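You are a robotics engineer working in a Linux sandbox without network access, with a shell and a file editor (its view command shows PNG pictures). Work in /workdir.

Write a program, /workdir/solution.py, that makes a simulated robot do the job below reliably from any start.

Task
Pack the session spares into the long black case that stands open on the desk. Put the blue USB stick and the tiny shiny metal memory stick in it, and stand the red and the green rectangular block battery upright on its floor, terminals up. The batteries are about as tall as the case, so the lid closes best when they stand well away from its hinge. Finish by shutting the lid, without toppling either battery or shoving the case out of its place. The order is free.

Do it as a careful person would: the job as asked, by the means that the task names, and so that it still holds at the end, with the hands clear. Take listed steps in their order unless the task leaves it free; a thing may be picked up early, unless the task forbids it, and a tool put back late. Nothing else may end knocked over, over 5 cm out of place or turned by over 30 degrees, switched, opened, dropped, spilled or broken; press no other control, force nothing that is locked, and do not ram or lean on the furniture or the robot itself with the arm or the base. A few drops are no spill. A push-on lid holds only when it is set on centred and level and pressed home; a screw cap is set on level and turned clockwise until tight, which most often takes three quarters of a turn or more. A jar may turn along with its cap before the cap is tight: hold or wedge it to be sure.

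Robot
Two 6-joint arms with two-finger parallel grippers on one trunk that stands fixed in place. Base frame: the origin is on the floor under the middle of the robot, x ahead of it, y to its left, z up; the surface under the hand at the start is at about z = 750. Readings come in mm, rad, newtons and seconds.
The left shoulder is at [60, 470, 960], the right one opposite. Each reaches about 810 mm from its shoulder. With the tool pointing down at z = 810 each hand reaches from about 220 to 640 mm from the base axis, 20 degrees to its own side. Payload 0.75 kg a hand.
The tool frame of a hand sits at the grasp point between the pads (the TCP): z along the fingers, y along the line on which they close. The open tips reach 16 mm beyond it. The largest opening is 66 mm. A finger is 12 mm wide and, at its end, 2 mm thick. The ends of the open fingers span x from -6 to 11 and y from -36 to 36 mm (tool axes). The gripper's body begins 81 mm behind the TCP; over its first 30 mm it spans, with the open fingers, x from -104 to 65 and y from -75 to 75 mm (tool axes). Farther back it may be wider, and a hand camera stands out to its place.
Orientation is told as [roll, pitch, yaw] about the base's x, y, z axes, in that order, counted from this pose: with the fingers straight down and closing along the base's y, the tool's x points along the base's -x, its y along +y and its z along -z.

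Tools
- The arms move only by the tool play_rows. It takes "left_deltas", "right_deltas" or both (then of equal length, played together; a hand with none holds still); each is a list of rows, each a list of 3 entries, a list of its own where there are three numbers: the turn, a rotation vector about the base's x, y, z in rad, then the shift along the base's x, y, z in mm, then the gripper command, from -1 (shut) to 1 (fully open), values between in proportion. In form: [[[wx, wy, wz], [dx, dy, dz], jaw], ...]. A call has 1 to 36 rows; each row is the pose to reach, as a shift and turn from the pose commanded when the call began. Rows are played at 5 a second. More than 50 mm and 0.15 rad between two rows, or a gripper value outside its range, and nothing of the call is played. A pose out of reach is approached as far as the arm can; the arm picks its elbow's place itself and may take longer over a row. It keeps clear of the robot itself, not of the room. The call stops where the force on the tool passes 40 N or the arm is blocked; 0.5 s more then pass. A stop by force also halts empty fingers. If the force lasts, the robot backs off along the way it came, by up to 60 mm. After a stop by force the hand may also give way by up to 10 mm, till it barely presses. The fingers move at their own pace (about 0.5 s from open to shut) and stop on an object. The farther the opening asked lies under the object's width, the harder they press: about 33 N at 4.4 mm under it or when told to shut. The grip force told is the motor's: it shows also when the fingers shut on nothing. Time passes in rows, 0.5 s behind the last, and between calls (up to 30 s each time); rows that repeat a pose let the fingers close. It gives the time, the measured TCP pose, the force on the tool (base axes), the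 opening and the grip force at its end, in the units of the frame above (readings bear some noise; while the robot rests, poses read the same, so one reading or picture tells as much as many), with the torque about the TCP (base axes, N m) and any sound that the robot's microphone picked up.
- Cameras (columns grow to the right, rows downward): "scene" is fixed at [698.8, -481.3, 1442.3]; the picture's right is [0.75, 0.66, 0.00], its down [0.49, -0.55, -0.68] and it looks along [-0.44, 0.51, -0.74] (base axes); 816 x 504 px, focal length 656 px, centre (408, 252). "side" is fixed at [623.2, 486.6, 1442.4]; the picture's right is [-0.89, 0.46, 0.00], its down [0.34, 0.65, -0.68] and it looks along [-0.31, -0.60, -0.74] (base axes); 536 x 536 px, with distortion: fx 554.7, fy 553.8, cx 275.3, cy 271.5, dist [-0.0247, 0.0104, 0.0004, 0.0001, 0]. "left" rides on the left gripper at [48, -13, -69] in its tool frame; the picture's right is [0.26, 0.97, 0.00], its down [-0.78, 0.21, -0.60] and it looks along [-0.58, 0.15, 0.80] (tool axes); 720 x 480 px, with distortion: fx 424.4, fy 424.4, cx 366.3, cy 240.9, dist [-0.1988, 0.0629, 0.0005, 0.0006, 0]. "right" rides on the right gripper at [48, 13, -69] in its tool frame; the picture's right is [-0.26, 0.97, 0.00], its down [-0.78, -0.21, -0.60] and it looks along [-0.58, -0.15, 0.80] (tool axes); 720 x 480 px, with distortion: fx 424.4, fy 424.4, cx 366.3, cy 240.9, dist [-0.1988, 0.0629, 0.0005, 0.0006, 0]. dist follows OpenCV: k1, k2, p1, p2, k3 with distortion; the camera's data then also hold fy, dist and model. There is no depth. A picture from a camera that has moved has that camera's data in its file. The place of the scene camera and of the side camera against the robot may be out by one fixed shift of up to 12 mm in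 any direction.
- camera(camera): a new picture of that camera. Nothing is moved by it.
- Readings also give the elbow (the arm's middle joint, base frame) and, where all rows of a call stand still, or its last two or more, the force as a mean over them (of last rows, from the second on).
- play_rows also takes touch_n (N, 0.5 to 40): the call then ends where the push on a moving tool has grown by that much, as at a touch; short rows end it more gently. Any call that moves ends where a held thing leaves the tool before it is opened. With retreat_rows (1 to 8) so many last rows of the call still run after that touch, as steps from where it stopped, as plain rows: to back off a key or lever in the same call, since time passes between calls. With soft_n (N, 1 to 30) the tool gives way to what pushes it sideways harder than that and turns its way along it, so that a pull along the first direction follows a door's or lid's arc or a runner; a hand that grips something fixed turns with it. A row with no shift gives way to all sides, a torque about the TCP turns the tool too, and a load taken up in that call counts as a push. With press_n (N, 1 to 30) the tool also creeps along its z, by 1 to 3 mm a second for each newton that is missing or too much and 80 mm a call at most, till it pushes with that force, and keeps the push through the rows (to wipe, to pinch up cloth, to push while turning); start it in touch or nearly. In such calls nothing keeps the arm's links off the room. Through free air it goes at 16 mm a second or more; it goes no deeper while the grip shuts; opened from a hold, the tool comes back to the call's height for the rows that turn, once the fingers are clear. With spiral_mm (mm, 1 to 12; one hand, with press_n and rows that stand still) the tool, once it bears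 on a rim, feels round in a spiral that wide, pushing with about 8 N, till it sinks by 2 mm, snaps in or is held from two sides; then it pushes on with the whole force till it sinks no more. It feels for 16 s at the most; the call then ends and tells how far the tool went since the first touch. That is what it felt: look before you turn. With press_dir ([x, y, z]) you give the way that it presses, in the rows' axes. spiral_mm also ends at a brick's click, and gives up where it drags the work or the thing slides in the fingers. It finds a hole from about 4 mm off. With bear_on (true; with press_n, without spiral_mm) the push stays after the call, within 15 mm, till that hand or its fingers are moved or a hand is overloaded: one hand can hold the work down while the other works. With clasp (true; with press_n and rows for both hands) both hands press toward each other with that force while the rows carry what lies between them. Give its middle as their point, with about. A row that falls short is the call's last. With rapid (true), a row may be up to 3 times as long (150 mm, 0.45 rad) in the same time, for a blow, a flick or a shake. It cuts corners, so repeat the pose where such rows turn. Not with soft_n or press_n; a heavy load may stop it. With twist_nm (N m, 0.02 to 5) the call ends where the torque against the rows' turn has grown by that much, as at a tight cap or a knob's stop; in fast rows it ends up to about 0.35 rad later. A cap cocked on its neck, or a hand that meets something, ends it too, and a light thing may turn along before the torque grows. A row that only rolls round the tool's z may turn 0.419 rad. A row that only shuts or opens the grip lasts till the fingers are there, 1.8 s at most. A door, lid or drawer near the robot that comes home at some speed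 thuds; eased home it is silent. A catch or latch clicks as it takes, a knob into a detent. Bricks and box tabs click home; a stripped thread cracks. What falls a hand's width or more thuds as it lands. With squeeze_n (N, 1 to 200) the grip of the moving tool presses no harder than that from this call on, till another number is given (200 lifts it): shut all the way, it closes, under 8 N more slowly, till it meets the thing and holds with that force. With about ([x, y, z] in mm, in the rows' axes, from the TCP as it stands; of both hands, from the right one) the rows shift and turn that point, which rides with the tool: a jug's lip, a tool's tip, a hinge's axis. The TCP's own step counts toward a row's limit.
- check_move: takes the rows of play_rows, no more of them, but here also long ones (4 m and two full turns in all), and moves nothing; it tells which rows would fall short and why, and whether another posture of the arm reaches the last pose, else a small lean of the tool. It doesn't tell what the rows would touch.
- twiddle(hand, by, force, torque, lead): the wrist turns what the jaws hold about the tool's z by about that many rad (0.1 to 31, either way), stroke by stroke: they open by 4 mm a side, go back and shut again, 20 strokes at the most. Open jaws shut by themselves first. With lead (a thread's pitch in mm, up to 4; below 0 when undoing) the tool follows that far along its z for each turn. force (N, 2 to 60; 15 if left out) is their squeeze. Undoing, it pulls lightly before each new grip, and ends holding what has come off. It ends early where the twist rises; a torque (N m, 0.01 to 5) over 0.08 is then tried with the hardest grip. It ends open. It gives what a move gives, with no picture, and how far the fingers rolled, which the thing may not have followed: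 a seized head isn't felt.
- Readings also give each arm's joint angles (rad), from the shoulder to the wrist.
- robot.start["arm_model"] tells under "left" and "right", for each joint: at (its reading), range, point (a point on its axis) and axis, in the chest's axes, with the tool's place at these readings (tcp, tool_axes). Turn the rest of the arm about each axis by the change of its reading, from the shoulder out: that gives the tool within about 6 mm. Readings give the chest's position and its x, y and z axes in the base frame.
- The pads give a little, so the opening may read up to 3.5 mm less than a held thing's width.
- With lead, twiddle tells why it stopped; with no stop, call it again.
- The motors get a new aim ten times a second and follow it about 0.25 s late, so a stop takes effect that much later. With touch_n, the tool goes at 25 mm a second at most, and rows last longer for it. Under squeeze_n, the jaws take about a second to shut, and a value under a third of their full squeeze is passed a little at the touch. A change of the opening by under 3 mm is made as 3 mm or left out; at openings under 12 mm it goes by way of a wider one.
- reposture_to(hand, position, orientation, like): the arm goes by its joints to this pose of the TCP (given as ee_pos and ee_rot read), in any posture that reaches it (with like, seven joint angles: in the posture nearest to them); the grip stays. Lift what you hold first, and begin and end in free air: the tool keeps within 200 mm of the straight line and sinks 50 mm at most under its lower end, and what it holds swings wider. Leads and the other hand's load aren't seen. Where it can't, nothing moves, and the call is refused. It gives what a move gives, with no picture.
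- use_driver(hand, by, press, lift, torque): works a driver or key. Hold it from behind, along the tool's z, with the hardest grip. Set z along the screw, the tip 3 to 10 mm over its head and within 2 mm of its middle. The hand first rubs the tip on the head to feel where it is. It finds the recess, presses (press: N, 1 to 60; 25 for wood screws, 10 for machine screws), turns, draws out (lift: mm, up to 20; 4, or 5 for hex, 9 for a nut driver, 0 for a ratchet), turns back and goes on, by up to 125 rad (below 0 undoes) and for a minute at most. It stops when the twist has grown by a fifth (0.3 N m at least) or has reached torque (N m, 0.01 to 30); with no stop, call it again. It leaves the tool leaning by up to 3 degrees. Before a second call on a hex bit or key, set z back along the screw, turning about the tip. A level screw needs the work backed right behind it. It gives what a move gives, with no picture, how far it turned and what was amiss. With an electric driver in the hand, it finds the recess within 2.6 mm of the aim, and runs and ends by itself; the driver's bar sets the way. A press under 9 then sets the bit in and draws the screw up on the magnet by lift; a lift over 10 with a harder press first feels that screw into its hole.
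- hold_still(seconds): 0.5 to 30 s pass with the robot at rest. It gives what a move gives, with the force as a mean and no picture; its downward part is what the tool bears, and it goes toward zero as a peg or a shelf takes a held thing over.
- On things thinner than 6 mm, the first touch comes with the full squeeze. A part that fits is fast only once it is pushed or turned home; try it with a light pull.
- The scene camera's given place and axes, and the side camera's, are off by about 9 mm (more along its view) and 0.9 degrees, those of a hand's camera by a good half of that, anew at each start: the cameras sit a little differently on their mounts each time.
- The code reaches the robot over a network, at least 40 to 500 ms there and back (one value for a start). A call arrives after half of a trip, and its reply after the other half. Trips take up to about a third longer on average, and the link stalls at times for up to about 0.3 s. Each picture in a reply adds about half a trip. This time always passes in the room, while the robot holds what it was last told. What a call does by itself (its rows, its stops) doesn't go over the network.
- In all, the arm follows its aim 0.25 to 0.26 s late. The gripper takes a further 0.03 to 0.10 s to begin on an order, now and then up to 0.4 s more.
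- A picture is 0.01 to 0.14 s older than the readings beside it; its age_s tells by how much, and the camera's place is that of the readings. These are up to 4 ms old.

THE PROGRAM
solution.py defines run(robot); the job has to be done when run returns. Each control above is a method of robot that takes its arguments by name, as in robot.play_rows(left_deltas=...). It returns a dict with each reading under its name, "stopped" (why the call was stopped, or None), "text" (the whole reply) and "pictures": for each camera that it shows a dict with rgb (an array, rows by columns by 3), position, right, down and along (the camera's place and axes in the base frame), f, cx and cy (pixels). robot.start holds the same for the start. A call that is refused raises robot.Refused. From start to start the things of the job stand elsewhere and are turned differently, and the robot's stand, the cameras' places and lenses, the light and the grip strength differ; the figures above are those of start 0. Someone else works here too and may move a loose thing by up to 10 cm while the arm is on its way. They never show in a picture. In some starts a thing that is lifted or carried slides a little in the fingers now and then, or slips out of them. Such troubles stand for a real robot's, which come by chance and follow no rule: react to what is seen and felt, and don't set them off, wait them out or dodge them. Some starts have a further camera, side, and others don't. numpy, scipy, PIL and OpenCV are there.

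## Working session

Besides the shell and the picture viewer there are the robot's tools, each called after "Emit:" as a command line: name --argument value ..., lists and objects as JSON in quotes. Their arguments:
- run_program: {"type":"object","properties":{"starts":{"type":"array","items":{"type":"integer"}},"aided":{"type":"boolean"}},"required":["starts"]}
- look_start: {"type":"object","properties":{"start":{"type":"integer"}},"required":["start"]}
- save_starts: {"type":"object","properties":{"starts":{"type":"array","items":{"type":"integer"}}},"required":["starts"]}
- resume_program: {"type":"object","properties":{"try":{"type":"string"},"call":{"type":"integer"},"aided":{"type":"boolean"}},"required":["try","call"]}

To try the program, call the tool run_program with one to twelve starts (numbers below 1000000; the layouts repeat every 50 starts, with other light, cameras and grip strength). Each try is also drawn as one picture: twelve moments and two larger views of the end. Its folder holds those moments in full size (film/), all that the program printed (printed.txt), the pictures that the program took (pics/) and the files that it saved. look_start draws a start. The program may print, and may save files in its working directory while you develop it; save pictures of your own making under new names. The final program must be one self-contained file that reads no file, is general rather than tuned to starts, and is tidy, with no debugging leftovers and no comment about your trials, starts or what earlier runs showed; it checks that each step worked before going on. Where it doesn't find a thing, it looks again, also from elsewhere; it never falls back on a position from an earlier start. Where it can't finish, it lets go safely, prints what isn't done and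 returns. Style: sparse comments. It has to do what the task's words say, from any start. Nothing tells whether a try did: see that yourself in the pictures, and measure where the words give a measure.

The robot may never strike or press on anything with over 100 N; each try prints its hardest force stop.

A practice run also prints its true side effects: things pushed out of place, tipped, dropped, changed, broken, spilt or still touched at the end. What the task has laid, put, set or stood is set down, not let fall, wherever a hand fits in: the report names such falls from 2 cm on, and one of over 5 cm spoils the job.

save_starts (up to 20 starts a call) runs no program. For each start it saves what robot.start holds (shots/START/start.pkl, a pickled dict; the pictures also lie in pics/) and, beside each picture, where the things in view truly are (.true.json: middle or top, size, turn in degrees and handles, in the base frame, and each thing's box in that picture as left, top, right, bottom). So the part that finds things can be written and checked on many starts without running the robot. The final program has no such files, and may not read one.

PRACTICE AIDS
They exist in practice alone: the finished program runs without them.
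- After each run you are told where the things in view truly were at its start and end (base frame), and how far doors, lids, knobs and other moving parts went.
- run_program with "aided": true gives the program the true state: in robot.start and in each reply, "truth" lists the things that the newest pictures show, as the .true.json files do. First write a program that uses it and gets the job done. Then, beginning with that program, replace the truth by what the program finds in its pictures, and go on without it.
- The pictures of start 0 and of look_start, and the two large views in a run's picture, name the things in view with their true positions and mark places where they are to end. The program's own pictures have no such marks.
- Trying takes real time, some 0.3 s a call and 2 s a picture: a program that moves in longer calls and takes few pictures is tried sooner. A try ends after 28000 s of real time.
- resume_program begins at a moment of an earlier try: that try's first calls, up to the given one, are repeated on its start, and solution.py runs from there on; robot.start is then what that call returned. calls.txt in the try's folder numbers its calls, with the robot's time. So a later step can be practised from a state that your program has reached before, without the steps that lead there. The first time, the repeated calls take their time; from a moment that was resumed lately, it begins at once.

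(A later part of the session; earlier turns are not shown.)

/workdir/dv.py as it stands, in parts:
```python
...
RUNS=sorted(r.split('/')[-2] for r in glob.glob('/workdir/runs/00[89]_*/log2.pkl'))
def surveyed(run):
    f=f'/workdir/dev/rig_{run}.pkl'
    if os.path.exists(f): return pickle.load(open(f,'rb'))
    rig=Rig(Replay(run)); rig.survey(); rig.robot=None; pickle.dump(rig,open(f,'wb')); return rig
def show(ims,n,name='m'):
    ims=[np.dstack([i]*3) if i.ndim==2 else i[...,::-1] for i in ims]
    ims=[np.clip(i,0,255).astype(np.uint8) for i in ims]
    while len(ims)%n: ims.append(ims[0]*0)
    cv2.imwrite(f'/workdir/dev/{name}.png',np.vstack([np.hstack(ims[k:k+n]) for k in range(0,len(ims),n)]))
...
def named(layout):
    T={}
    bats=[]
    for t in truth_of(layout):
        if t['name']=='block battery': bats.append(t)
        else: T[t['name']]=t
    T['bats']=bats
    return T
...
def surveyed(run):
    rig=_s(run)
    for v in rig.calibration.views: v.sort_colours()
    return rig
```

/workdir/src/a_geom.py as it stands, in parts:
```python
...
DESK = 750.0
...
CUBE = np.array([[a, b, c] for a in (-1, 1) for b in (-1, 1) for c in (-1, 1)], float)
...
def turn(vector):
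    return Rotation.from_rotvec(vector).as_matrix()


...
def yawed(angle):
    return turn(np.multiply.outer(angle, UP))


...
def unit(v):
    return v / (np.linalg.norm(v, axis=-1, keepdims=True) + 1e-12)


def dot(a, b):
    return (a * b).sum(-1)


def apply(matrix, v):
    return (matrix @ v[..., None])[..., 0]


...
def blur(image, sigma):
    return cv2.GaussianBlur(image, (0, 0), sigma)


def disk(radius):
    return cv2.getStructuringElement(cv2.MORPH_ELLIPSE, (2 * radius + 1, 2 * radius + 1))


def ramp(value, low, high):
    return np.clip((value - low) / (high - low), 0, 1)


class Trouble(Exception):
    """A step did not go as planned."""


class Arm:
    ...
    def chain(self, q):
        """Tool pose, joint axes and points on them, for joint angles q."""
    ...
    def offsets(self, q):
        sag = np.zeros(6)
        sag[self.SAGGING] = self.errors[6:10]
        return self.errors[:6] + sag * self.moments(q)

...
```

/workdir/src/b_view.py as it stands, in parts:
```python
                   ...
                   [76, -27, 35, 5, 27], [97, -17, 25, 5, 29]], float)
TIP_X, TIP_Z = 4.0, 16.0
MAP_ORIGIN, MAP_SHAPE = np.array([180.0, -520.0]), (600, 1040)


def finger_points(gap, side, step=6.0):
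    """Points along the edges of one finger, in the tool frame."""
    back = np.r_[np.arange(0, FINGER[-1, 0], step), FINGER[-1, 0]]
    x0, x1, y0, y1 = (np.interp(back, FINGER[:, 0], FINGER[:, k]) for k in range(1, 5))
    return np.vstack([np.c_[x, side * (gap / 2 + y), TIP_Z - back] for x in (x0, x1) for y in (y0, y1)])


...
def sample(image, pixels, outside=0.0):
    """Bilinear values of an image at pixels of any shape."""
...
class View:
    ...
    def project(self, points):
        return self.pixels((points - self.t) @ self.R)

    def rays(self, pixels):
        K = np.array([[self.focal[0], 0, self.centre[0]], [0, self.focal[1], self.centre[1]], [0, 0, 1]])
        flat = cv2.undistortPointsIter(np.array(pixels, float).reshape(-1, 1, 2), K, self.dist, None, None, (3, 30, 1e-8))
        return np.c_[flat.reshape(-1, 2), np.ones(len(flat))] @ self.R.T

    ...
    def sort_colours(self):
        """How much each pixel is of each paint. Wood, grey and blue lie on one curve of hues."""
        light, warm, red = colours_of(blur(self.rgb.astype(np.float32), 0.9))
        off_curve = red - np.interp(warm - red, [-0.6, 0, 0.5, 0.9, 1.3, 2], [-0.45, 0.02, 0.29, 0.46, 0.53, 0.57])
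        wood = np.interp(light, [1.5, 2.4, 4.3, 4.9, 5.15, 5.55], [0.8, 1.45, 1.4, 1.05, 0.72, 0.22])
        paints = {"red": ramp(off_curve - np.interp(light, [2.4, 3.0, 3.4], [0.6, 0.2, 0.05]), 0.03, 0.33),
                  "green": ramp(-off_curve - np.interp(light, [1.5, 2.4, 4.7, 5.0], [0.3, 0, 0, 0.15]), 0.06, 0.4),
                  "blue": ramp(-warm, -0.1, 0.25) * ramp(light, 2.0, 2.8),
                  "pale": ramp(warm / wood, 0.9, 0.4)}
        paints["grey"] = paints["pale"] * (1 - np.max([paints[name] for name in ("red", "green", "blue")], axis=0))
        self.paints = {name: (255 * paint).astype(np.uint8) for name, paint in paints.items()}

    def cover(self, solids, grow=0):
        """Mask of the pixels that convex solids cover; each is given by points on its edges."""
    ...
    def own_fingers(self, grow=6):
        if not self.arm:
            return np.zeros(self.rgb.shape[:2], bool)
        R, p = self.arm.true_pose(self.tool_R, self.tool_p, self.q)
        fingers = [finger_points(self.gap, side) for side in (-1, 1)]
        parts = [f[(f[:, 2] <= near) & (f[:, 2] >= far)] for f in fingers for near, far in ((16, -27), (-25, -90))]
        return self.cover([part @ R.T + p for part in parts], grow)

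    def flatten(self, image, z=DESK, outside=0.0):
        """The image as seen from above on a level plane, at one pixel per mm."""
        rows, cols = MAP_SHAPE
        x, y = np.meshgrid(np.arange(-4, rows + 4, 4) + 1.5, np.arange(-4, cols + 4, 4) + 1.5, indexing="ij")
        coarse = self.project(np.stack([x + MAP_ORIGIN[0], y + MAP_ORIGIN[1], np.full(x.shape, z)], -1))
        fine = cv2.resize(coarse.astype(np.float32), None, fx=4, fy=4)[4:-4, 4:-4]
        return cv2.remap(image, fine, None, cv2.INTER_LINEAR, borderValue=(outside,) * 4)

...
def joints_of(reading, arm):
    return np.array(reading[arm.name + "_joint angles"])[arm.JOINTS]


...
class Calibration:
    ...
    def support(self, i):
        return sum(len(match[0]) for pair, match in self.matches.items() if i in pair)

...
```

View /workdir/dev/m.png

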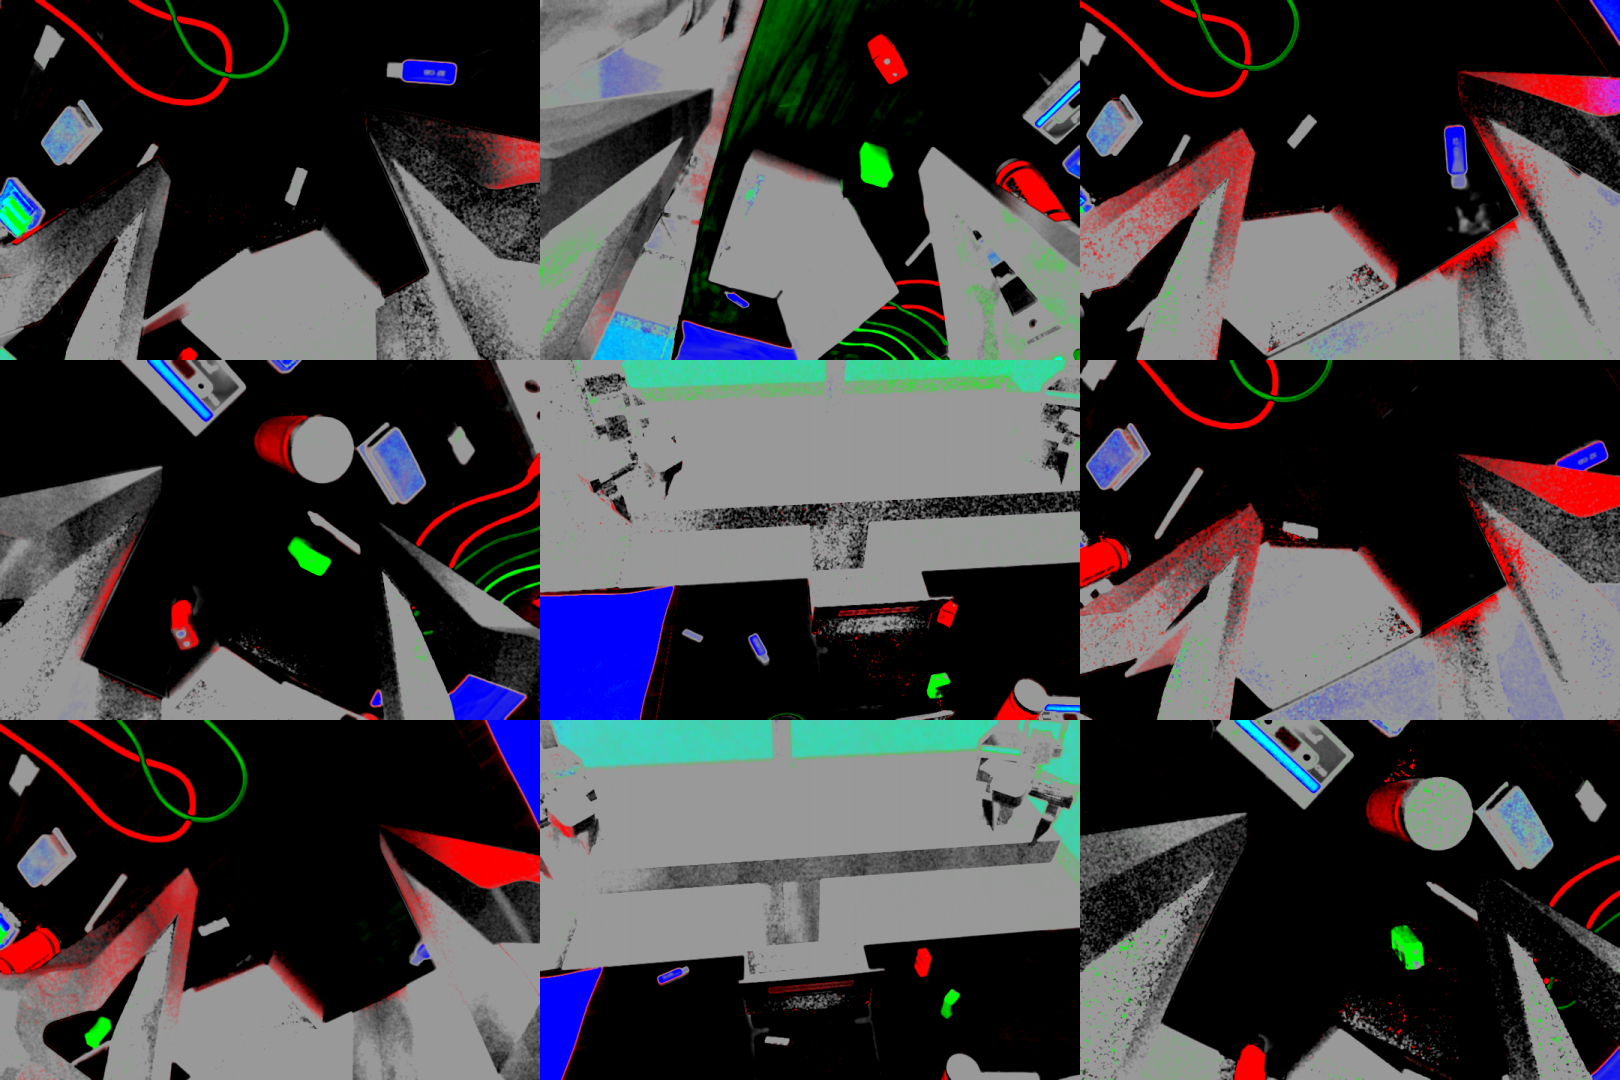

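```bash
cd /workdir && python3 - <<'E'
s=open('src/b_view.py').read()
s=s.replace('ramp(-warm, -0.1, 0.25)','ramp(-warm, 0.0, 0.28)')
open('src/b_view.py','w').write(s)
s=open('src/a_geom.py').read()
s=s.replace('''class Trouble(Exception):''','''class Box:
    """A solid block; its turn and centre may be stacks of several poses."""

    def __init__(self, centre, size, R=np.eye(3)):
        self.centre, self.half, self.R = np.asarray(centre, float), np.asarray(size, float) / 2, R

    def moved(self, R, p):
        return Box(apply(R, self.centre) + p, 2 * self.half, R @ self.R)

    def corners(self):
        return self.centre + (CUBE * self.half) @ self.R.T

    def surface(self, step):
        grid = np.meshgrid(*[np.linspace(-1, 1, int(2 * half / step) + 2) for half in self.half])
        grid = np.stack(grid, -1).reshape(-1, 3)
        return self.centre + (grid[np.abs(grid).max(1) == 1] * self.half) @ self.R.T

    def distance(self, points):
        x, y, z = np.moveaxis(np.abs((points - self.centre) @ self.R) - self.half, -1, 0)
        outside = np.sqrt(np.maximum(x, 0) ** 2 + np.maximum(y, 0) ** 2 + np.maximum(z, 0) ** 2)
        return outside + np.minimum(np.maximum(np.maximum(x, y), z), 0)

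    def entry(self, origin, rays):
        """How far along each ray it is first met."""
        start, along = (origin - self.centre) @ self.R, rays @ self.R + 1e-9
        near = ((-np.sign(along) * self.half - start) / along).max(-1)
        far = ((np.sign(along) * self.half - start) / along).min(-1)
        return np.where((near < far) & (far > 0), near, 1e4)


class Trouble(Exception):''')
open('src/a_geom.py','w').write(s)
s=open('src/b_view.py').read()
s=s.replace('''TIP_X, TIP_Z = 4.0, 16.0
''','''TIP_X, TIP_Z = 4.0, 16.0
# rail, housing, camera and wrist of a gripper, in the tool frame
GRIPPER = [Box([0, 0, -94], [64, 150, 26]), Box([-68, 0, -105], [72, 44, 48]), Box([48, 0, -88], [34, 50, 40]),
           Box([0, 0, -165], [56, 56, 116])]
''')
open('src/b_view.py','w').write(s)
E
cat > src/d_scene.py <<'E'


FLOOR, RIM = DESK + 5, DESK + 52
HINGE = np.array([50.0, 0.0, RIM])
LID_WIDTH, LID_OPEN = 104.0, np.radians(115)


def outline_of(half):
    """Points on a block's twelve edges: place, direction, the two faces met there, and length stood for."""
    rows = []
    for a, b, c in ((0, 1, 2), (1, 2, 0), (2, 0, 1)):
        count = min(int(half[a] / 3.5) + 1, 10)
        for t in 0.85 * ((2 * np.arange(count) + 1) / count - 1):
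            for first in (np.eye(3)[b], -np.eye(3)[b]):
                for second in (np.eye(3)[c], -np.eye(3)[c]):
                    rows.append(np.r_[(t * np.eye(3)[a] + first + second) * half, np.eye(3)[a], first, second, 2 * half[a] / count])
    rows = np.array(rows)
    return rows[:, :3], rows[:, 3:6], rows[:, 6:9], rows[:, 9:12], rows[:, 12]


def contrast(view, box, outline, paint, reach, behind_case):
    """How much more paint lies inside than outside of a block's outline, by point; with weights and normals."""
    points, along, first, second, length = outline
    eye = (view.t - box.centre)[:, None] @ box.R
    normals = np.cross(along, unit(points - eye))
    weight = length * np.linalg.norm(normals, axis=-1) * ((dot(first, eye - points) > 0) != (dot(second, eye - points) > 0))
    normals = unit(normals) * np.sign(dot(normals, first + second))[..., None]
    to_camera = box.R.transpose(0, 2, 1) @ view.R
    local = (points - eye) @ to_camera
    pixels = view.pixels(local)
    outward = view.pixels(local + normals @ to_camera) - pixels
    scale = np.linalg.norm(outward, axis=-1, keepdims=True)
    weight = weight * np.minimum(scale[..., 0], 3) * (sample(view.clear, pixels) > 0)
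    if behind_case:
        weight = weight * (sample(view.depth, pixels / 3) > local[..., 2] - 3)
    outward = unit(outward) * np.maximum(reach * scale, 1.5)
    shades = sample(view.paints[paint], pixels + np.multiply.outer([-1, -0.4, 0.4, 1], outward)).astype(float)
    return (shades[0] + shades[1] - shades[2] - shades[3]) / 510, weight, normals


class Fit:
    """Fits blocks, made from a few numbers by a function, to the outlines of one paint in several views."""

    def __init__(self, blocks, views, paint, behind_case=True, lowest=0.0):
        self.blocks, self.views, self.paint, self.behind_case, self.lowest = blocks, views, paint, behind_case, lowest
        self.outlines = None

    def terms(self, guesses, reach):
        boxes = self.blocks(guesses)
        self.outlines = self.outlines or [outline_of(box.half) for box in boxes]
        terms = []
        for box, outline in zip(boxes, self.outlines):
            high = box.centre[:, 2:] + box.R[:, 2] @ outline[0].T > self.lowest
            for view in self.views:
                rise, weight, normals = contrast(view, box, outline, self.paint, reach, self.behind_case)
                terms.append((rise, weight * high, normals))
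        return [np.concatenate(part, 1) for part in zip(*terms)]

    def scores(self, guesses, reach):
        rise, weight, _ = self.terms(guesses, reach)
        return dot(rise, weight) / (weight.sum(1) + 0.3 * weight.sum(1).max() + 10)

    def best(self, guesses, reach):
        return guesses[self.scores(guesses, reach).argmax()]

    def polish(self, guess, steps, reaches):
        """Climb by ever finer steps; steps are given for a reach of one mm."""
        moves = np.stack(np.meshgrid(*[[0, -1, 1]] * len(guess)), -1).reshape(-1, len(guess))
        moves = moves[np.abs(moves).sum(1) <= 3] * steps
        for reach in reaches:
            for _ in range(6):
                before, guess = guess, self.best(guess + reach * moves, max(reach, 1.5))
                if np.array_equal(before, guess):
                    break
        return guess

    def quality(self, guess):
        """From 0 to 1: how well the outline shows, its worst side counting for half; and how much of it is in view."""
        rise, weight, normals = (part[0] for part in self.terms(guess[None], 4.0))
        sides = np.hstack([normals[:, :2], -normals[:, :2]]).argmax(1)
        by_side = (np.bincount(sides, rise * weight, 4) + 2) / (np.bincount(sides, weight, 4) + 5)
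        return (rise @ weight / (weight.sum() + 15) + by_side.min()) / 2, weight.sum()


class Case:
    """The case: its x runs from the front to the hinge, and its lid's angle is 0 when shut."""

    def __init__(self, numbers):
        x, y, yaw, self.angle = self.numbers = np.asarray(numbers, float)
        self.R, self.p = yawed(yaw), np.array([x, y, 0 * x]).T

    def point(self, local):
        return np.asarray(local, float) @ self.R.T + self.p

    def local(self, points):
        return (points - self.p) @ self.R

    def body(self):
        return Box([0, 0, (DESK + RIM) / 2], [100, 220, RIM - DESK]).moved(self.R, self.p)

    def lid(self):
        shut = Box([-LID_WIDTH / 2, 0, 3], [LID_WIDTH, 220, 6])
        return shut.moved(turn(np.multiply.outer(self.angle, [0, 1, 0])), HINGE).moved(self.R, self.p)

    def walls(self):
        walls = [Box([47.5 * a, 107.5 * b, (DESK + RIM) / 2], [5 + 95 * abs(b), 5 + 215 * abs(a), RIM - DESK])
                 for a, b in ((1, 0), (-1, 0), (0, 1), (0, -1))]
        return [wall.moved(self.R, self.p) for wall in walls]

    def holds(self, point):
        return bool((np.abs(self.local(point)[:2]) < [45, 105]).all())


class Thing:
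    """One of the things to pack. shown is the size of its upper part that has the paint."""

    def __init__(self, name, paint, size, shown, standing=False):
        self.name, self.paint, self.size, self.shown, self.standing = name, paint, np.array(size, float), shown, standing
        self.box = None

    def postures(self):
        return [[0, 1, 2], [2, 0, 1], [2, 1, 0]] if self.standing else [[0, 1, 2]]


class Scene:
    """What is known of the desk, from the views."""

    def __init__(self, rig):
        self.rig, self.case = rig, None
        self.things = [Thing("the red battery", "red", [26, 18, 48], [26, 18, 46], True),
                       Thing("the green battery", "green", [26, 18, 48], [26, 18, 46], True),
                       Thing("the USB stick", "blue", [70, 18, 9], [44, 18, 3]),
                       Thing("the memory stick", "grey", [40, 12, 5], [40, 12, 1])]

    def mask_robot(self, view):
        solids = []
        for arm in self.rig.arms.values():
            if arm is not view.arm:
                q = joints_of(view.reading, arm)
                R, p, _, points = arm.chain(q + arm.offsets(q))
                gap = view.reading[arm.name + "_finger_gap"]
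                parts = [finger_points(gap, side) for side in (-1, 1)] + [box.corners() for box in GRIPPER]
                solids += [part @ R.T + p for part in parts]
                solids += [np.vstack([points[k] + 38 * CUBE, points[k + 1] + 38 * CUBE]) for k in (1, 2, 3)]
        clear = ~(view.own_fingers(8) | view.cover(solids, 3))
        view.clear = cv2.erode(clear.astype(np.uint8), disk(3), borderValue=0)
        rows, cols = np.mgrid[:clear.shape[0]:3, :clear.shape[1]:3]
        view.sight = view.rays(np.c_[cols.ravel(), rows.ravel()]).reshape(rows.shape + (3,)).astype(np.float32)

    def mask_case(self, view):
        depth = np.min([box.entry(view.t, view.sight) for box in self.case.walls() + [self.case.lid()]], axis=0)
        view.depth = cv2.erode(depth.astype(np.float32), disk(1))

    def case_fit(self, views):
        return Fit(lambda guesses: [Case(guesses.T).body(), Case(guesses.T).lid()], views, "grey", False, DESK + 35)

    def find_case(self, views):
        fit = self.case_fit(views)
        grid = np.meshgrid(np.arange(240, 620, 20), np.arange(-200, 201, 20), [0.0], [LID_OPEN])
        guess = fit.best(np.stack(grid, -1).reshape(-1, 4), 22)
        guess = fit.polish(guess, [1, 1, 0.008, 0.008], [16, 8, 4, 2, 1, 0.5])
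        self.case = Case(guess)
        return fit.scores(guess[None], 4.0)[0]

    def thing_fit(self, thing, posture, base, views):
        size, shown = thing.size[posture], np.array(thing.shown)[posture]
        level = base + (shown[2] / 2 if thing.standing else size[2] - shown[2] / 2)
        return Fit(lambda g: [Box(np.c_[g[:, :2], np.full(len(g), level)], shown, yawed(g[:, 2]))], views, thing.paint)

    def spots(self, paint, level, views, count, near=None):
        """Small patches of a paint on a level plane, the likeliest first."""
        total, weight = np.zeros(MAP_SHAPE, np.float32), np.full(MAP_SHAPE, 0.5, np.float32)
        for view in views:
            open_sight = (level - view.t[2]) / np.minimum(view.sight[..., 2], -1e-3) < view.depth
            seen = view.clear * cv2.resize(open_sight.astype(np.uint8), view.clear.shape[::-1])
            total += view.flatten(view.paints[paint] * seen, level) / np.float32(255)
            weight += view.flatten(seen, level)
        share = (total / weight) ** 2
        patchy = blur(share, 4) - blur(share, 13) - 2 * np.maximum(blur(1 - np.minimum(weight - 0.5, 1), 4) - 0.5, 0)
        peaks = np.argwhere((patchy == cv2.dilate(patchy, np.ones((25, 25)))) & (patchy > 0.03))
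        peaks = peaks[np.argsort(-patchy[tuple(peaks.T)])] + MAP_ORIGIN
        centre, radius = near or (self.case.p, 450)
        return peaks[np.linalg.norm(peaks - centre[:2], axis=1) < radius][:count]

    def search(self, thing, views, near=None):
        """Candidates for a thing, the best first: quality and block."""
        found = []
        for posture in thing.postures():
            size = thing.size[posture]
            for spot in self.spots(thing.paint, DESK + max(0.7 * size[2], size[2] - 2 * (not thing.standing) - 99 * thing.standing), views, 8 if thing.paint == "grey" else 3, near):
                base = FLOOR if self.case.holds(np.r_[spot, 0]) else DESK
                fit = self.thing_fit(thing, posture, base, views)
                grid = np.meshgrid(spot[0] + [-7, 0, 7], spot[1] + [-7, 0, 7], np.arange(8) * np.pi / 8)
                guess = fit.polish(fit.best(np.stack(grid, -1).reshape(-1, 3), 7), [1, 1, 0.05], [4, 2, 1, 0.5])
                found.append((fit.quality(guess), Box([*guess[:2], base + size[2] / 2], size, yawed(guess[2]))))
        return sorted(found, key=lambda item: -item[0][0])
E
cat > t2.py <<'E'
exec(open('dv.py').read())
def err(box,ts):
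    t=min(ts,key=lambda t:np.linalg.norm(t['centre']-box.centre)); d=(box.centre-t['centre'])@yawed(np.radians(t['yaw']))
    return '(%5.1f %5.1f %4.0f°)'%(d[0],d[1],(np.degrees(np.arctan2(box.R[1,0],box.R[0,0]))-t['yaw']+90)%180-90)
for r in RUNS[int(sys.argv[1]):int(sys.argv[2])]:
    rig=surveyed(r); T=named(int(r.split('start')[1])); t0=time.time()
    sc=Scene(rig); V=[v for i,v in enumerate(rig.calibration.views) if rig.calibration.support(i)]
    for v in V: sc.mask_robot(v)
    q=sc.find_case(V)
    for v in V: sc.mask_case(v)
    n=sc.case.numbers; o='%s case %.2f %s %.1fs'%(r[9:],q,np.r_[n[:2]-T['microphone case']['centre'][:2],np.degrees(n[2:])].round(1),time.time()-t0)
    for th,ts in zip(sc.things,(T['bats'],T['bats'],[T['usb stick']],[T['memory stick']])):
        f=sc.search(th,V); far=[x for x in f[1:] if np.linalg.norm(x[1].centre-f[0][1].centre)>20 or (x[1].half!=f[0][1].half).any()]
        o+=' | %.2f/%.2f %s'%(f[0][0][0],far[0][0][0] if far else 0,err(f[0][1],ts))
    print(o,'%.0fs'%(time.time()-t0),flush=True)
E
python3 t2.py 0 13
```

```text
2 case 0.30 [  1.5   1.    2.5 113.9] 1.6s | 0.85/0.21 (  2.7   0.0   -1°) | 0.72/0.33 (  1.6   3.7   -5°) | 0.78/0.28 ( -1.0   2.5    0°) | 0.81/0.41 ( -3.8  -0.5    3°) 6s
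1 case 0.32 [ -2.   -1.   -0.2 112.7] 1.6s | 0.78/0.23 (  0.4  -1.0   -1°) | 0.74/0.30 ( -0.8  -1.2    2°) | 0.69/0.40 ( -5.8  -5.4   -1°) | 0.68/0.41 ( -5.3  -1.3   -0°) 5s
11 case 0.26 [ -8.   -1.5  -0.2 114.5] 1.5s | 0.79/0.17 (  4.3   0.5   -1°) | 0.49/0.24 (  3.3  -5.5   -2°) | 0.83/0.31 (  1.3   0.6    0°) | 0.84/0.41 ( -5.5  -0.8    0°) 5s
12 case 0.30 [  4.5   2.5   0.7 112. ] 1.6s | 0.82/0.21 (  1.4   3.8    1°) | 0.48/0.18 ( -3.3  -4.5    1°) | 0.81/0.36 (-10.1  -3.0   -1°) | 0.73/0.41 ( -0.2  -5.1    0°) 6s
13 case 0.29 [ -3.   -1.5   0.  112. ] 1.4s | 0.83/0.19 ( -2.6  -0.5    1°) | 0.76/0.20 (  0.1   2.5    3°) | 0.70/0.33 ( -5.0   6.0   -2°) | 0.85/0.40 (  3.4  -3.9   -0°) 5s
22 case 0.28 [ -4.   -2.5   0.9 114.8] 1.5s | 0.82/0.24 (  1.3   1.7   -0°) | 0.57/0.35 ( -0.3  -0.6    1°) | 0.75/0.30 (-10.5  -2.3   -1°) | 0.75/0.44 (  4.2   2.7    0°) 5s
23 case 0.34 [ -4.5   1.   -0.2 112.7] 1.7s | 0.74/0.25 (  3.9  -3.3   -1°) | 0.66/0.20 ( -1.3   5.1    1°) | 0.78/0.27 ( -7.6   5.8    2°) | 0.85/0.39 (  3.4  -3.7    0°) 6s
27 case 0.29 [ -4.   -2.    1.4 115. ] 1.5s | 0.77/0.22 ( -1.1   2.5    1°) | 0.75/0.28 (  1.1  -3.0   -3°) | 0.80/0.27 ( -9.2   0.3   -1°) | 0.81/0.42 (  0.1   3.4    2°) 5s
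31 case 0.31 [ -4.   -3.   -0.7 115.2] 1.6s | 0.45/0.31 (  0.0   0.0   30°) | 0.56/0.33 (  3.2   0.9   -1°) | 0.71/0.26 ( -2.2   4.4   -2°) | 0.70/0.38 ( -1.2  -5.6   -1°) 6s
36 case 0.22 [ -3.    3.    1.4 115. ] 1.8s | 0.79/0.21 (  3.0   3.9    1°) | 0.52/0.24 (  4.5   1.0   10°) | 0.77/0.20 ( -1.7  -0.7    0°) | 0.76/0.37 ( -2.6   4.0    0°) 6s
38 case 0.28 [  2.5  -6.    0.5 112.7] 1.5s | 0.85/0.25 ( -4.1   2.3   -2°) | 0.69/0.28 (  1.7  -5.6   -4°) | 0.72/0.21 ( -9.9   4.8    0°) | 0.69/0.47 (  5.6   0.6    0°) 6s
6 case 0.27 [  6.   -3.5   0.  114.5] 1.6s | 0.85/0.26 (  1.6  -9.5   -2°) | 0.55/0.24 ( -6.6  -5.9   -7°) | 0.70/0.24 ( -2.7  -5.3   -0°) | 0.78/0.48 ( -0.1  -5.8    0°) 5s
7 case 0.20 [-18.5   2.5  -0.2 122.1] 1.5s | 0.72/0.26 ( -3.3  -4.6  -11°) | 0.44/0.22 ( -0.2  -5.7    1°) | 0.75/0.28 ( -9.9  -0.2    1°) | 0.84/0.37 (  0.7   3.8   -1°) 6s
```

```bash
cd /workdir && cat > t2.py <<'E'
exec(open('dv.py').read())
np.set_printoptions(precision=1,suppress=True,linewidth=200,sign=' ')
def err(box,ts):
    t=min(ts,key=lambda t:np.linalg.norm(t['centre']-box.centre)); d=(box.centre-t['centre'])
    return '(%5.1f %5.1f %3.0f°)'%(d[0],d[1],(np.degrees(np.arctan2(box.R[1,0],box.R[0,0]))-t['yaw']+90)%180-90)
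for r in RUNS[int(sys.argv[1]):int(sys.argv[2])]:
    rig=surveyed(r); T=named(int(r.split('start')[1])); t0=time.time()
    sc=Scene(rig); V=[v for i,v in enumerate(rig.calibration.views) if rig.calibration.support(i)]
    for v in V: sc.mask_robot(v)
    q=sc.find_case(V)
    for v in V: sc.mask_case(v)
    n=sc.case.numbers; o='%2s %.2f (%5.1f %5.1f %4.1f %3.0f)'%(r[9:],q,*(n[:2]-T['microphone case']['centre'][:2]),*np.degrees(n[2:]))
    for th,ts in zip(sc.things,(T['bats'],T['bats'],[T['usb stick']],[T['memory stick']])):
        f=sc.search(th,V); far=[x for x in f[1:] if np.linalg.norm(x[1].centre-f[0][1].centre)>20 or (x[1].half!=f[0][1].half).any()]
        o+='|%.2f/%.2f%s'%(f[0][0][0],far[0][0][0] if far else 0,err(f[0][1],ts)); th.box=f[0][1]
    print(o,flush=True)
    pickle.dump((sc.case,sc.things),open(f'dev/sc_{r}.pkl','wb'))
E
python3 t2.py 0 7 > dev/a.txt & python3 t2.py 7 13 > dev/b.txt; wait; cat dev/a.txt dev/b.txt
python3 - <<'E'
exec(open('/workdir/dv.py').read())
for r in RUNS[:13:3]:
    rig=surveyed(r); print(r,rig.reading['chest position'],np.array(rig.reading['chest axes'])[0]); 
    for a in rig.arms.values(): print('  ',np.round(a.errors[:10]*1000),a.errors[13:], np.round(rig.calibration.doubt[:10]*1000))
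E
```

```text
 2 0.30 (  1.5   1.0  2.5 114)|0.85/0.21( -1.0   2.5  -1°)|0.72/0.33( -0.5   4.0  -5°)|0.78/0.28( -1.0   2.5   0°)|0.81/0.41(  1.5   3.5   3°)
 1 0.32 ( -2.0  -1.0 -0.2 113)|0.78/0.23( -1.0   0.5  -1°)|0.74/0.30( -1.0  -1.0   2°)|0.69/0.40( -6.5   4.5  -1°)|0.68/0.41( -4.5  -3.0  -0°)
11 0.26 ( -8.0  -1.5 -0.2 115)|0.79/0.17( -3.5  -2.5  -1°)|0.49/0.24( -4.5  -4.5  -2°)|0.83/0.31( -1.0  -1.0   0°)|0.84/0.41( -5.0  -2.5   0°)
12 0.30 (  4.5   2.5  0.7 112)|0.82/0.21(  2.0   3.5   1°)|0.48/0.18(  2.5   5.0   1°)|0.81/0.36( 10.5   1.0  -1°)|0.73/0.41(  4.5   2.5   0°)
13 0.29 ( -3.0  -1.5  0.0 112)|0.83/0.19( -2.5  -1.0   1°)|0.76/0.20( -2.0  -1.5   3°)|0.70/0.33( -3.5  -7.0  -2°)|0.85/0.40( -4.5  -2.5  -0°)
22 0.28 ( -4.0  -2.5  0.9 115)|0.82/0.24( -1.5  -1.5  -0°)|0.57/0.35( -0.5  -0.5   1°)|0.75/0.30(-10.5  -2.5  -1°)|0.75/0.44( -4.0  -3.0   0°)
23 0.34 ( -4.5   1.0 -0.2 113)|0.74/0.25( -5.0   1.0  -1°)|0.66/0.20( -5.0   1.5   1°)|0.78/0.27( -7.0  -6.5   2°)|0.85/0.39( -5.0   0.5   0°)
27 0.29 ( -4.0  -2.0  1.4 115)|0.77/0.22( -2.5  -1.0   1°)|0.75/0.28( -2.5  -2.0  -3°)|0.80/0.27( -6.5  -6.5  -1°)|0.81/0.42( -3.0  -1.5   2°)
31 0.31 ( -4.0  -3.0 -0.7 115)|0.45/0.31(  0.0   0.0  30°)|0.56/0.33( -1.5  -3.0  -1°)|0.71/0.26(  2.0  -4.5  -2°)|0.70/0.38( -4.5  -3.5  -1°)
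36 0.22 ( -3.0   3.0  1.4 115)|0.79/0.21( -2.0   4.5   1°)|0.52/0.24( -1.0   4.5  10°)|0.77/0.20(  1.0  -1.5   0°)|0.76/0.37(  1.5   4.5   0°)
38 0.28 (  2.5  -6.0  0.5 113)|0.85/0.25(  2.5  -4.0  -2°)|0.69/0.28(  2.0  -5.5  -4°)|0.72/0.21(  5.5  -9.5   0°)|0.69/0.47(  1.0  -5.5   0°)
 6 0.27 (  6.0  -3.5  0.0 115)|0.85/0.26(  9.0  -3.5  -2°)|0.55/0.24(  7.0  -5.5  -7°)|0.70/0.24(  0.0  -6.0  -0°)|0.78/0.48(  5.0  -3.0   0°)
 7 0.20 (-18.5   2.5 -0.2 122)|0.72/0.26( -4.0   4.0 -11°)|0.44/0.22( -4.0   4.0   1°)|0.75/0.28( -7.0   7.0   1°)|0.84/0.37( -2.5   3.0  -1°)
008_start2 [0.1, 0.1, 959.9] [1. 0. 0.]
   [-30.  -2.   2.  59.  26.  40.  -1.   1.  -2.   0.] [ 8.21  0.25 -6.96] [2. 4. 6. 1. 2. 3. 2. 6. 7. 7.]
   [  9.  -2.  -0.   0. -34. -32.   1.   0.  -0.  -1.] [3.98 0.92 1.8 ] [2. 4. 6. 1. 2. 3. 2. 6. 7. 7.]
009_start12 [0.0, 0.1, 960.0] [1. 0. 0.]
   [-11.   3.  -1.   3.   1. -13.  -0.  -1.   0.   0.] [-6.61  5.35  0.09] [2. 4. 6. 1. 2. 3. 2. 6. 7. 7.]
   [  2.  -3.   1.  12. -40.  34.   0.   0.   0.  -0.] [6.13 2.47 3.17] [2. 4. 6. 1. 2. 3. 2. 6. 7. 7.]
009_start23 [-0.1, 0.0, 960.1] [1. 0. 0.]
   [ 24.   2.  -4. -70.  34.  29.   3.  -4.   1.   0.] [ 1.58  0.81 -0.51] [2. 4. 6. 1. 2. 3. 2. 5. 7. 7.]
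   [ 28.   2.  -3. -60.  23. -14.   1.  -3.   0.   0.] [ 0.77  1.46 -4.92] [2. 4. 6. 1. 2. 3. 2. 5. 7. 7.]
009_start36 [0.1, -0.2, 960.0] [1. 0. 0.]
   [-8.  2. -0. -8. 25. 51. -0. -0.  1. -0.] [-3.24  3.61  5.29] [2. 4. 6. 1. 2. 3. 2. 5. 7. 7.]
   [-17.  -0.   0.  70. -23.  73.  -0.   0.   0.  -0.] [ 1.3  -2.04  8.12] [2. 4. 6. 1. 2. 3. 2. 5. 7. 7.]
009_start7 [0.1, -0.0, 960.2] [1. 0. 0.]
   [ 22.  -1.  -2. -70.  22. -49.   3.  -2.   2.   0.] [-5.14 -1.99  9.4 ] [2. 4. 6. 1. 2. 3. 2. 5. 7. 7.]
   [-16.   1.  -4.  51.  17. -26.   1.  -2.  -3.  -0.] [ 6.8   6.04 -6.86] [2. 4. 6. 1. 2. 3. 2. 5. 7. 7.]
```

```bash
cd /workdir && cat >> dv.py <<'E'
EDG=[(i,j) for i in range(8) for j in range(i) if np.abs(CUBE[i]-CUBE[j]).sum()==2]
def draw(v,boxes,im=None,col=(0,255,255),k=1):
    im=(v.rgb if im is None else im).copy()
    for b in boxes:
        c=b.corners()
        for i,j in EDG: cv2.polylines(im,[np.round((v.project(np.linspace(c[i],c[j],12))+.5)*k*8-4).astype(np.int32)],False,col,1,cv2.LINE_AA,3)
    return im
def crop(v,p,rad,size,boxes=(),paint=None,gamma=.6):
    u=v.project(np.array(p,float)); r=max(8,rad*v.focal[0]/np.linalg.norm(p-v.t)); k=size/2/r
    im=(255*(v.rgb/255.)**gamma).astype(np.uint8) if paint is None else np.dstack([v.paints[paint]]*3)
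    im=cv2.warpAffine(im,np.array([[k,0,size/2-k*u[0]],[0,k,size/2-k*u[1]]]),(size,size))
    for b in boxes:
        c=b.corners()
        for i,j in EDG: cv2.polylines(im,[np.round(np.clip((v.project(np.linspace(c[i],c[j],12))-u)*k+size/2,-3e3,3e3)*8).astype(np.int32)],False,(0,255,255),1,cv2.LINE_AA,3)
    return im
E
python3 - <<'E'
exec(open('dv.py').read())
ims=[]
for r in('009_start7','008_start2'):
    rig=surveyed(r); V=rig.calibration.views; case,th=pickle.load(open(f'dev/sc_{r}.pkl','rb'))
    for k in(1,4,5,8):
        ims+=[crop(V[k],case.point([20,0,810]),170,380,[case.body(),case.lid()],p) for p in(None,'grey')]
show(ims,4)
E
```

```text
(no output)
```

View /workdir/dev/m.png

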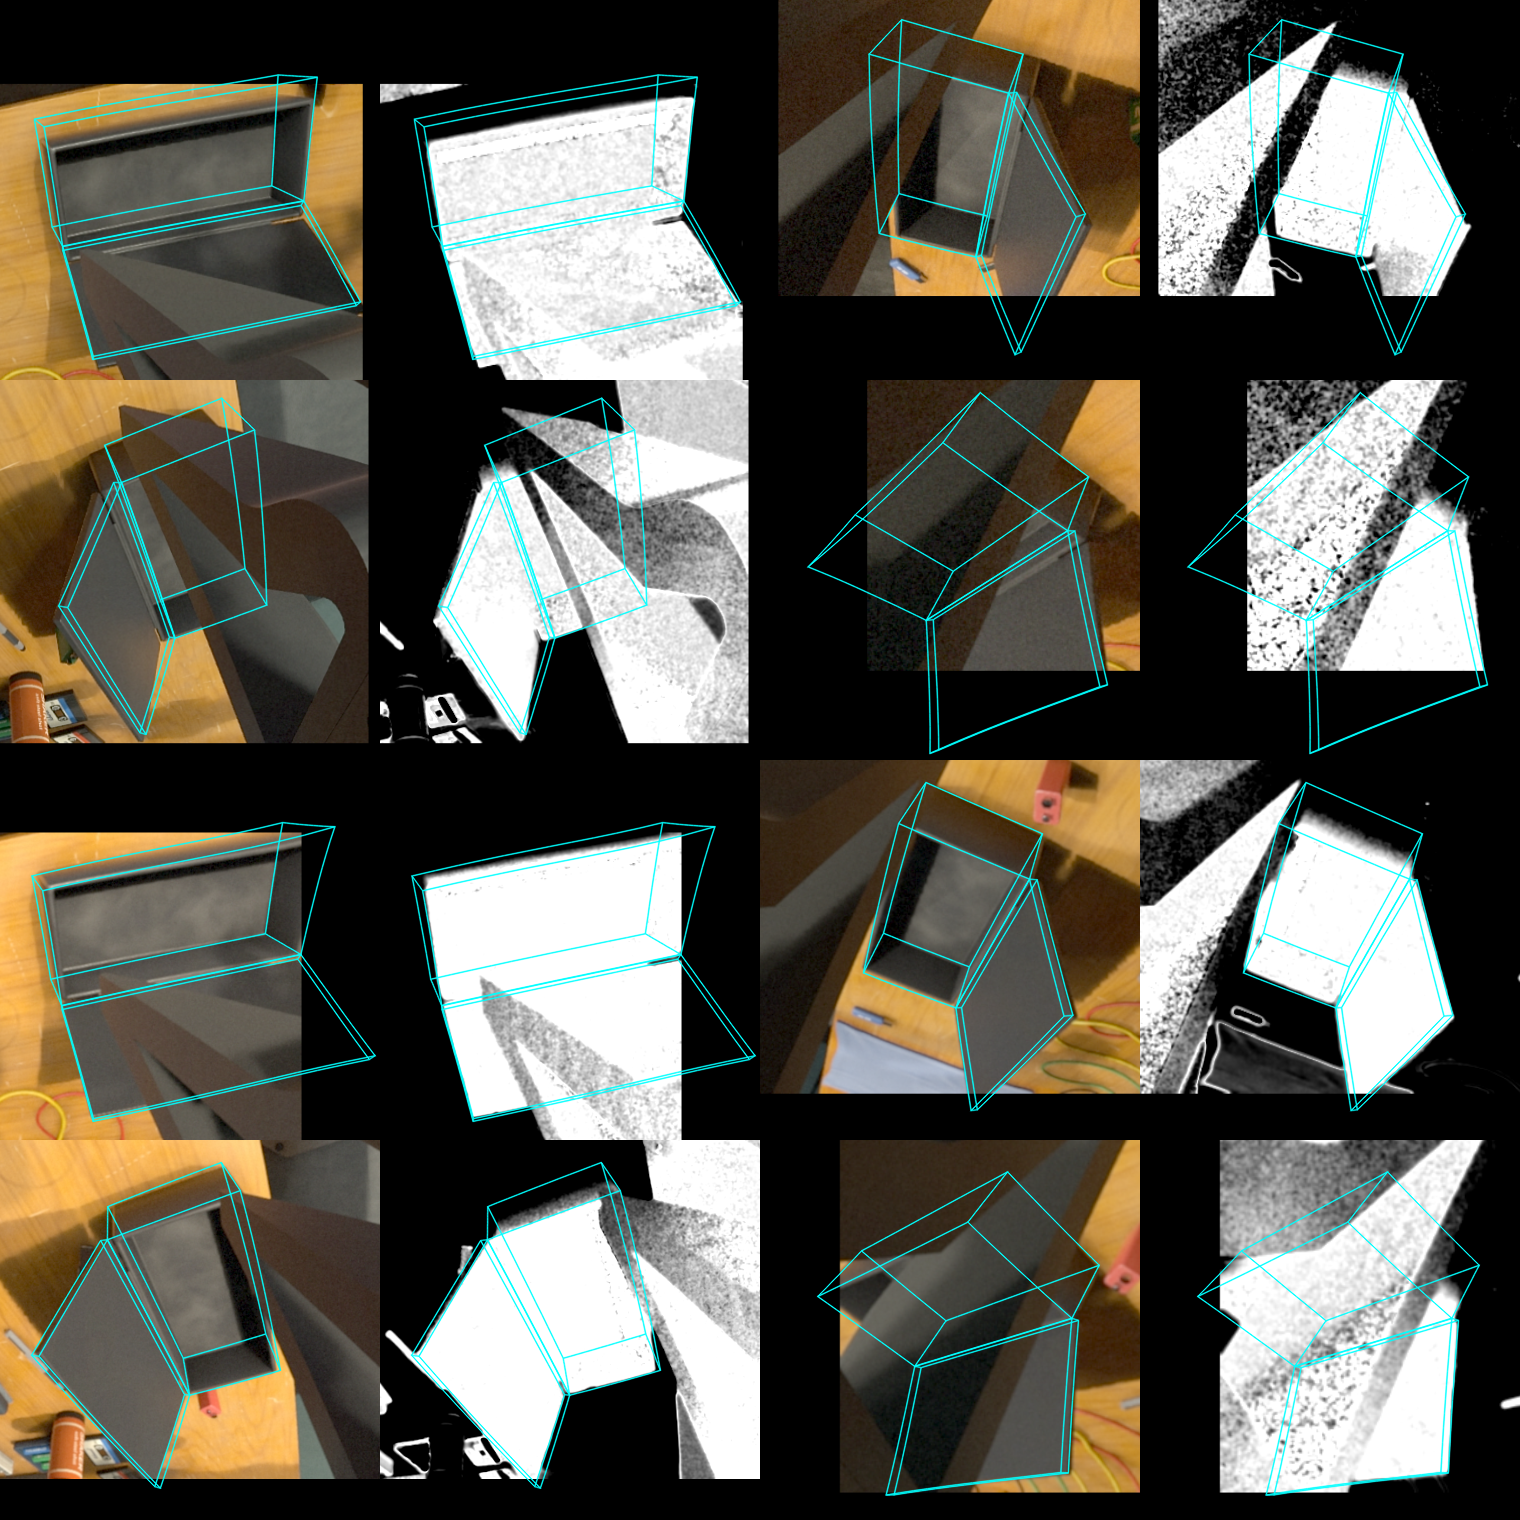

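```bash
cd /workdir && python3 - <<'E'
s=open('src/b_view.py').read()
s=s.replace('''        self.paints = {''','''        paints["black"] = (paints["grey"] + ramp(light, 4.9, 2.9)) / 2
        self.paints = {''')
open('src/b_view.py','w').write(s)
s=open('src/d_scene.py').read()
s=s.replace('views, "grey", False, DESK + 35)','views, "black", False)')
open('src/d_scene.py','w').write(s)
E
cat > t3.py <<'E'
exec(open('dv.py').read())
D=[]
for r in RUNS[:13:2]+RUNS[3:4]:
    rig=surveyed(r); T=named(int(r.split('start')[1])); sc=Scene(rig); V=[v for i,v in enumerate(rig.calibration.views) if rig.calibration.support(i)]
    for v in V: sc.mask_robot(v); del v.grain,v.bare
    case,th=pickle.load(open(f'dev/sc_{r}.pkl','rb'))
    ts=[min(ts,key=lambda t:np.linalg.norm(t['centre']-x.box.centre))['centre']-x.box.centre for x,ts in zip([th[0],th[1],th[3]],(T['bats'],T['bats'],[T['memory stick']]))]
    sh=-(ts[0]+ts[1]+2*ts[2])/4
    D.append((V,np.r_[T['microphone case']['centre'][:2]+sh[:2],0,LID_OPEN]))
P=dict(W=100,L=220,H=52,lL=220,r0=0,r1=104,n0=0,n1=6,ang=0)
def score(P):
    s=0
    for V,g in D:
        def blocks(G):
            c=Case(G.T)
            return [Box([0,0,750+P['H']/2],[P['W'],P['L'],P['H']]).moved(c.R,c.p),Box([-(P['r0']+P['r1'])/2,0,(P['n0']+P['n1'])/2],[P['r1']-P['r0'],P['lL'],P['n1']-P['n0']]).moved(turn(np.multiply.outer(c.angle+np.radians(P['ang']),[0,1,0])),HINGE).moved(c.R,c.p)]
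        s+=Fit(blocks,V,'black',False).scores(g[None],2)[0]
    return s/len(D)
for it in range(2):
    for k in('W','L','H','lL','r1','n0','n1','r0'):
        vals=P[k]+np.arange(-6,7,1.)*(1 if k[0]!='n' else .5); s=[score({**P,k:v}) for v in vals]; P[k]=vals[np.argmax(s)]
        if it: print(k,P[k],np.round(np.array(s)*1000))
E
python3 t3.py
```

```text
W 94.0 [128. 132. 136. 139. 141. 142. 143. 142. 142. 140. 137. 132. 126.]
L 218.0 [116. 120. 124. 129. 134. 139. 143. 145. 144. 142. 137. 132. 126.]
H 50.0 [113. 117. 122. 128. 135. 141. 145. 143. 137. 128. 119. 113. 110.]
lL 218.0 [129. 131. 134. 138. 141. 143. 145. 144. 142. 138. 133. 127. 123.]
r1 104.0 [124. 126. 127. 128. 131. 138. 145. 147. 143. 136. 131. 129. 128.]
n0 1.0 [137. 139. 141. 144. 145. 147. 147. 146. 145. 143. 140. 137. 134.]
n1 4.5 [134. 139. 142. 145. 147. 148. 147. 145. 143. 139. 135. 131. 126.]
r0 0.0 [140. 141. 143. 145. 146. 147. 148. 147. 144. 142. 141. 140. 140.]
```

```bash
cd /workdir && cat > t3.py <<'E'
exec(open('dv.py').read())
for r in RUNS[int(sys.argv[1]):int(sys.argv[2])]:
    rig=surveyed(r); T=named(int(r.split('start')[1])); sc=Scene(rig); V=[v for i,v in enumerate(rig.calibration.views) if rig.calibration.support(i)]
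    for v in V: sc.mask_robot(v)
    case,th=pickle.load(open(f'dev/sc_{r}.pkl','rb'))
    ts=[min(ts,key=lambda t:np.linalg.norm(t['centre']-x.box.centre))['centre']-x.box.centre for x,ts in zip([th[0],th[1],th[3]],(T['bats'],T['bats'],[T['memory stick']]))]
    g0=np.r_[T['microphone case']['centre'][:2]-((ts[0]+ts[1]+2*ts[2])/4)[:2],0,LID_OPEN]
    def rim(c): return Box([0,0,RIM-1],[100,220,2]).moved(c.R,c.p)
    o=r[9:].rjust(2)
    for paint,bl in(('black',lambda G:[Case(G.T).body(),Case(G.T).lid()]),('grey',lambda G:[rim(Case(G.T)),Case(G.T).lid()]),('black',lambda G:[rim(Case(G.T)),Case(G.T).lid()])):
        fit=Fit(bl,V,paint,False)
        grid=np.stack(np.meshgrid(np.arange(240, 620, 20), np.arange(-200, 201, 20), [0.0], [LID_OPEN]),-1).reshape(-1,4)
        s=fit.scores(grid,22); g=grid[s.argmax()]; far=np.linalg.norm(grid-g,axis=1)>60
        g=fit.polish(g,[1,1,.006,0],[12,6,3]); g=fit.polish(g,[1,1,.006,.008],[2,1,.5])
        o+=' | %.2f/%.2f %.2f (%5.1f %5.1f %4.1f %4.1f)'%(s.max(),s[far].max(),fit.scores(g[None],4)[0],*(g-g0)[:2],*np.degrees(g-g0)[2:])
    print(o,flush=True)
E
python3 t3.py 0 7 > dev/a.txt & python3 t3.py 7 13 > dev/b.txt; wait; cat dev/a.txt dev/b.txt
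```

```text
 2 | 0.28/0.09 0.17 (  5.6   0.6  0.7 -2.8) | 0.37/0.12 0.31 ( -3.9  -1.4  1.7  1.8) | 0.23/0.09 0.16 ( -3.9  -1.4  1.4  2.5)
 1 | 0.26/0.08 0.19 (  0.8   0.6 -0.2 -0.9) | 0.36/0.08 0.28 (  0.8   0.6 -0.2 -2.3) | 0.21/0.05 0.16 (  0.8   0.6 -0.3 -0.9)
11 | 0.23/0.09 0.16 (  4.0   2.0 -0.9 -4.1) | 0.40/0.11 0.27 ( -5.0   1.0  0.0  0.7) | 0.24/0.08 0.14 ( -4.5   1.0 -0.0  2.5)
12 | 0.25/0.09 0.18 (  1.6  -0.9  0.5 -2.3) | 0.37/0.10 0.28 (  0.6  -0.9  0.5 -2.5) | 0.23/0.09 0.15 (  4.1  -1.4  0.7 -5.5)
13 | 0.20/0.09 0.16 (  1.4   1.4 -1.5 -2.1) | 0.36/0.08 0.26 ( -4.1   0.9  0.5  0.2) | 0.20/0.06 0.15 (  3.9   1.4 -0.3 -5.5)
22 | 0.21/0.10 0.16 (  4.5   0.0 -0.2 -4.6) | 0.36/0.10 0.27 ( -4.0   0.0  0.5  1.4) | 0.21/0.07 0.13 ( -4.0   0.0  0.3  2.1)
23 | 0.26/0.11 0.20 (  1.0   0.1 -0.3 -2.1) | 0.32/0.09 0.30 (  0.5  -0.4  0.3 -2.3) | 0.20/0.07 0.16 (  1.5   1.6 -1.0 -0.9)
27 | 0.23/0.08 0.17 (  4.2  -1.0  0.3 -2.5) | 0.38/0.10 0.27 ( -3.8   0.0  1.2  1.6) | 0.21/0.08 0.14 (  4.2  -4.0  0.5 -2.5)
31 | 0.14/0.08 0.15 ( -1.4  -0.5 -0.7  0.7) | 0.17/0.06 0.28 ( -1.4  -0.5 -0.7  0.2) | 0.11/0.07 0.13 ( -0.4   0.0 -0.5  0.0)
36 | 0.18/0.08 0.13 (  4.5   0.0  0.3 -4.6) | 0.29/0.10 0.23 ( -4.0  -0.5  0.7 -0.2) | 0.17/0.06 0.12 ( -4.0  -0.5  0.7  1.8)
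38 | 0.25/0.07 0.17 (  0.9  -0.9  0.2 -1.1) | 0.34/0.10 0.25 (  0.9   0.1 -0.2 -3.4) | 0.22/0.07 0.14 (  1.9  -1.9  1.0 -1.6)
 6 | 0.19/0.09 0.14 ( -2.5   1.2 -0.7  2.3) | 0.37/0.12 0.28 ( -2.0   0.8  0.3  0.5) | 0.21/0.07 0.16 ( -3.5   0.8 -0.5  3.0)
 7 | 0.22/0.08 0.14 (  0.2  -0.5  0.3  0.2) | 0.32/0.09 0.25 ( -3.8  -1.0  0.3  2.5) | 0.19/0.06 0.14 ( -3.8  -1.0  0.2  2.8)
```

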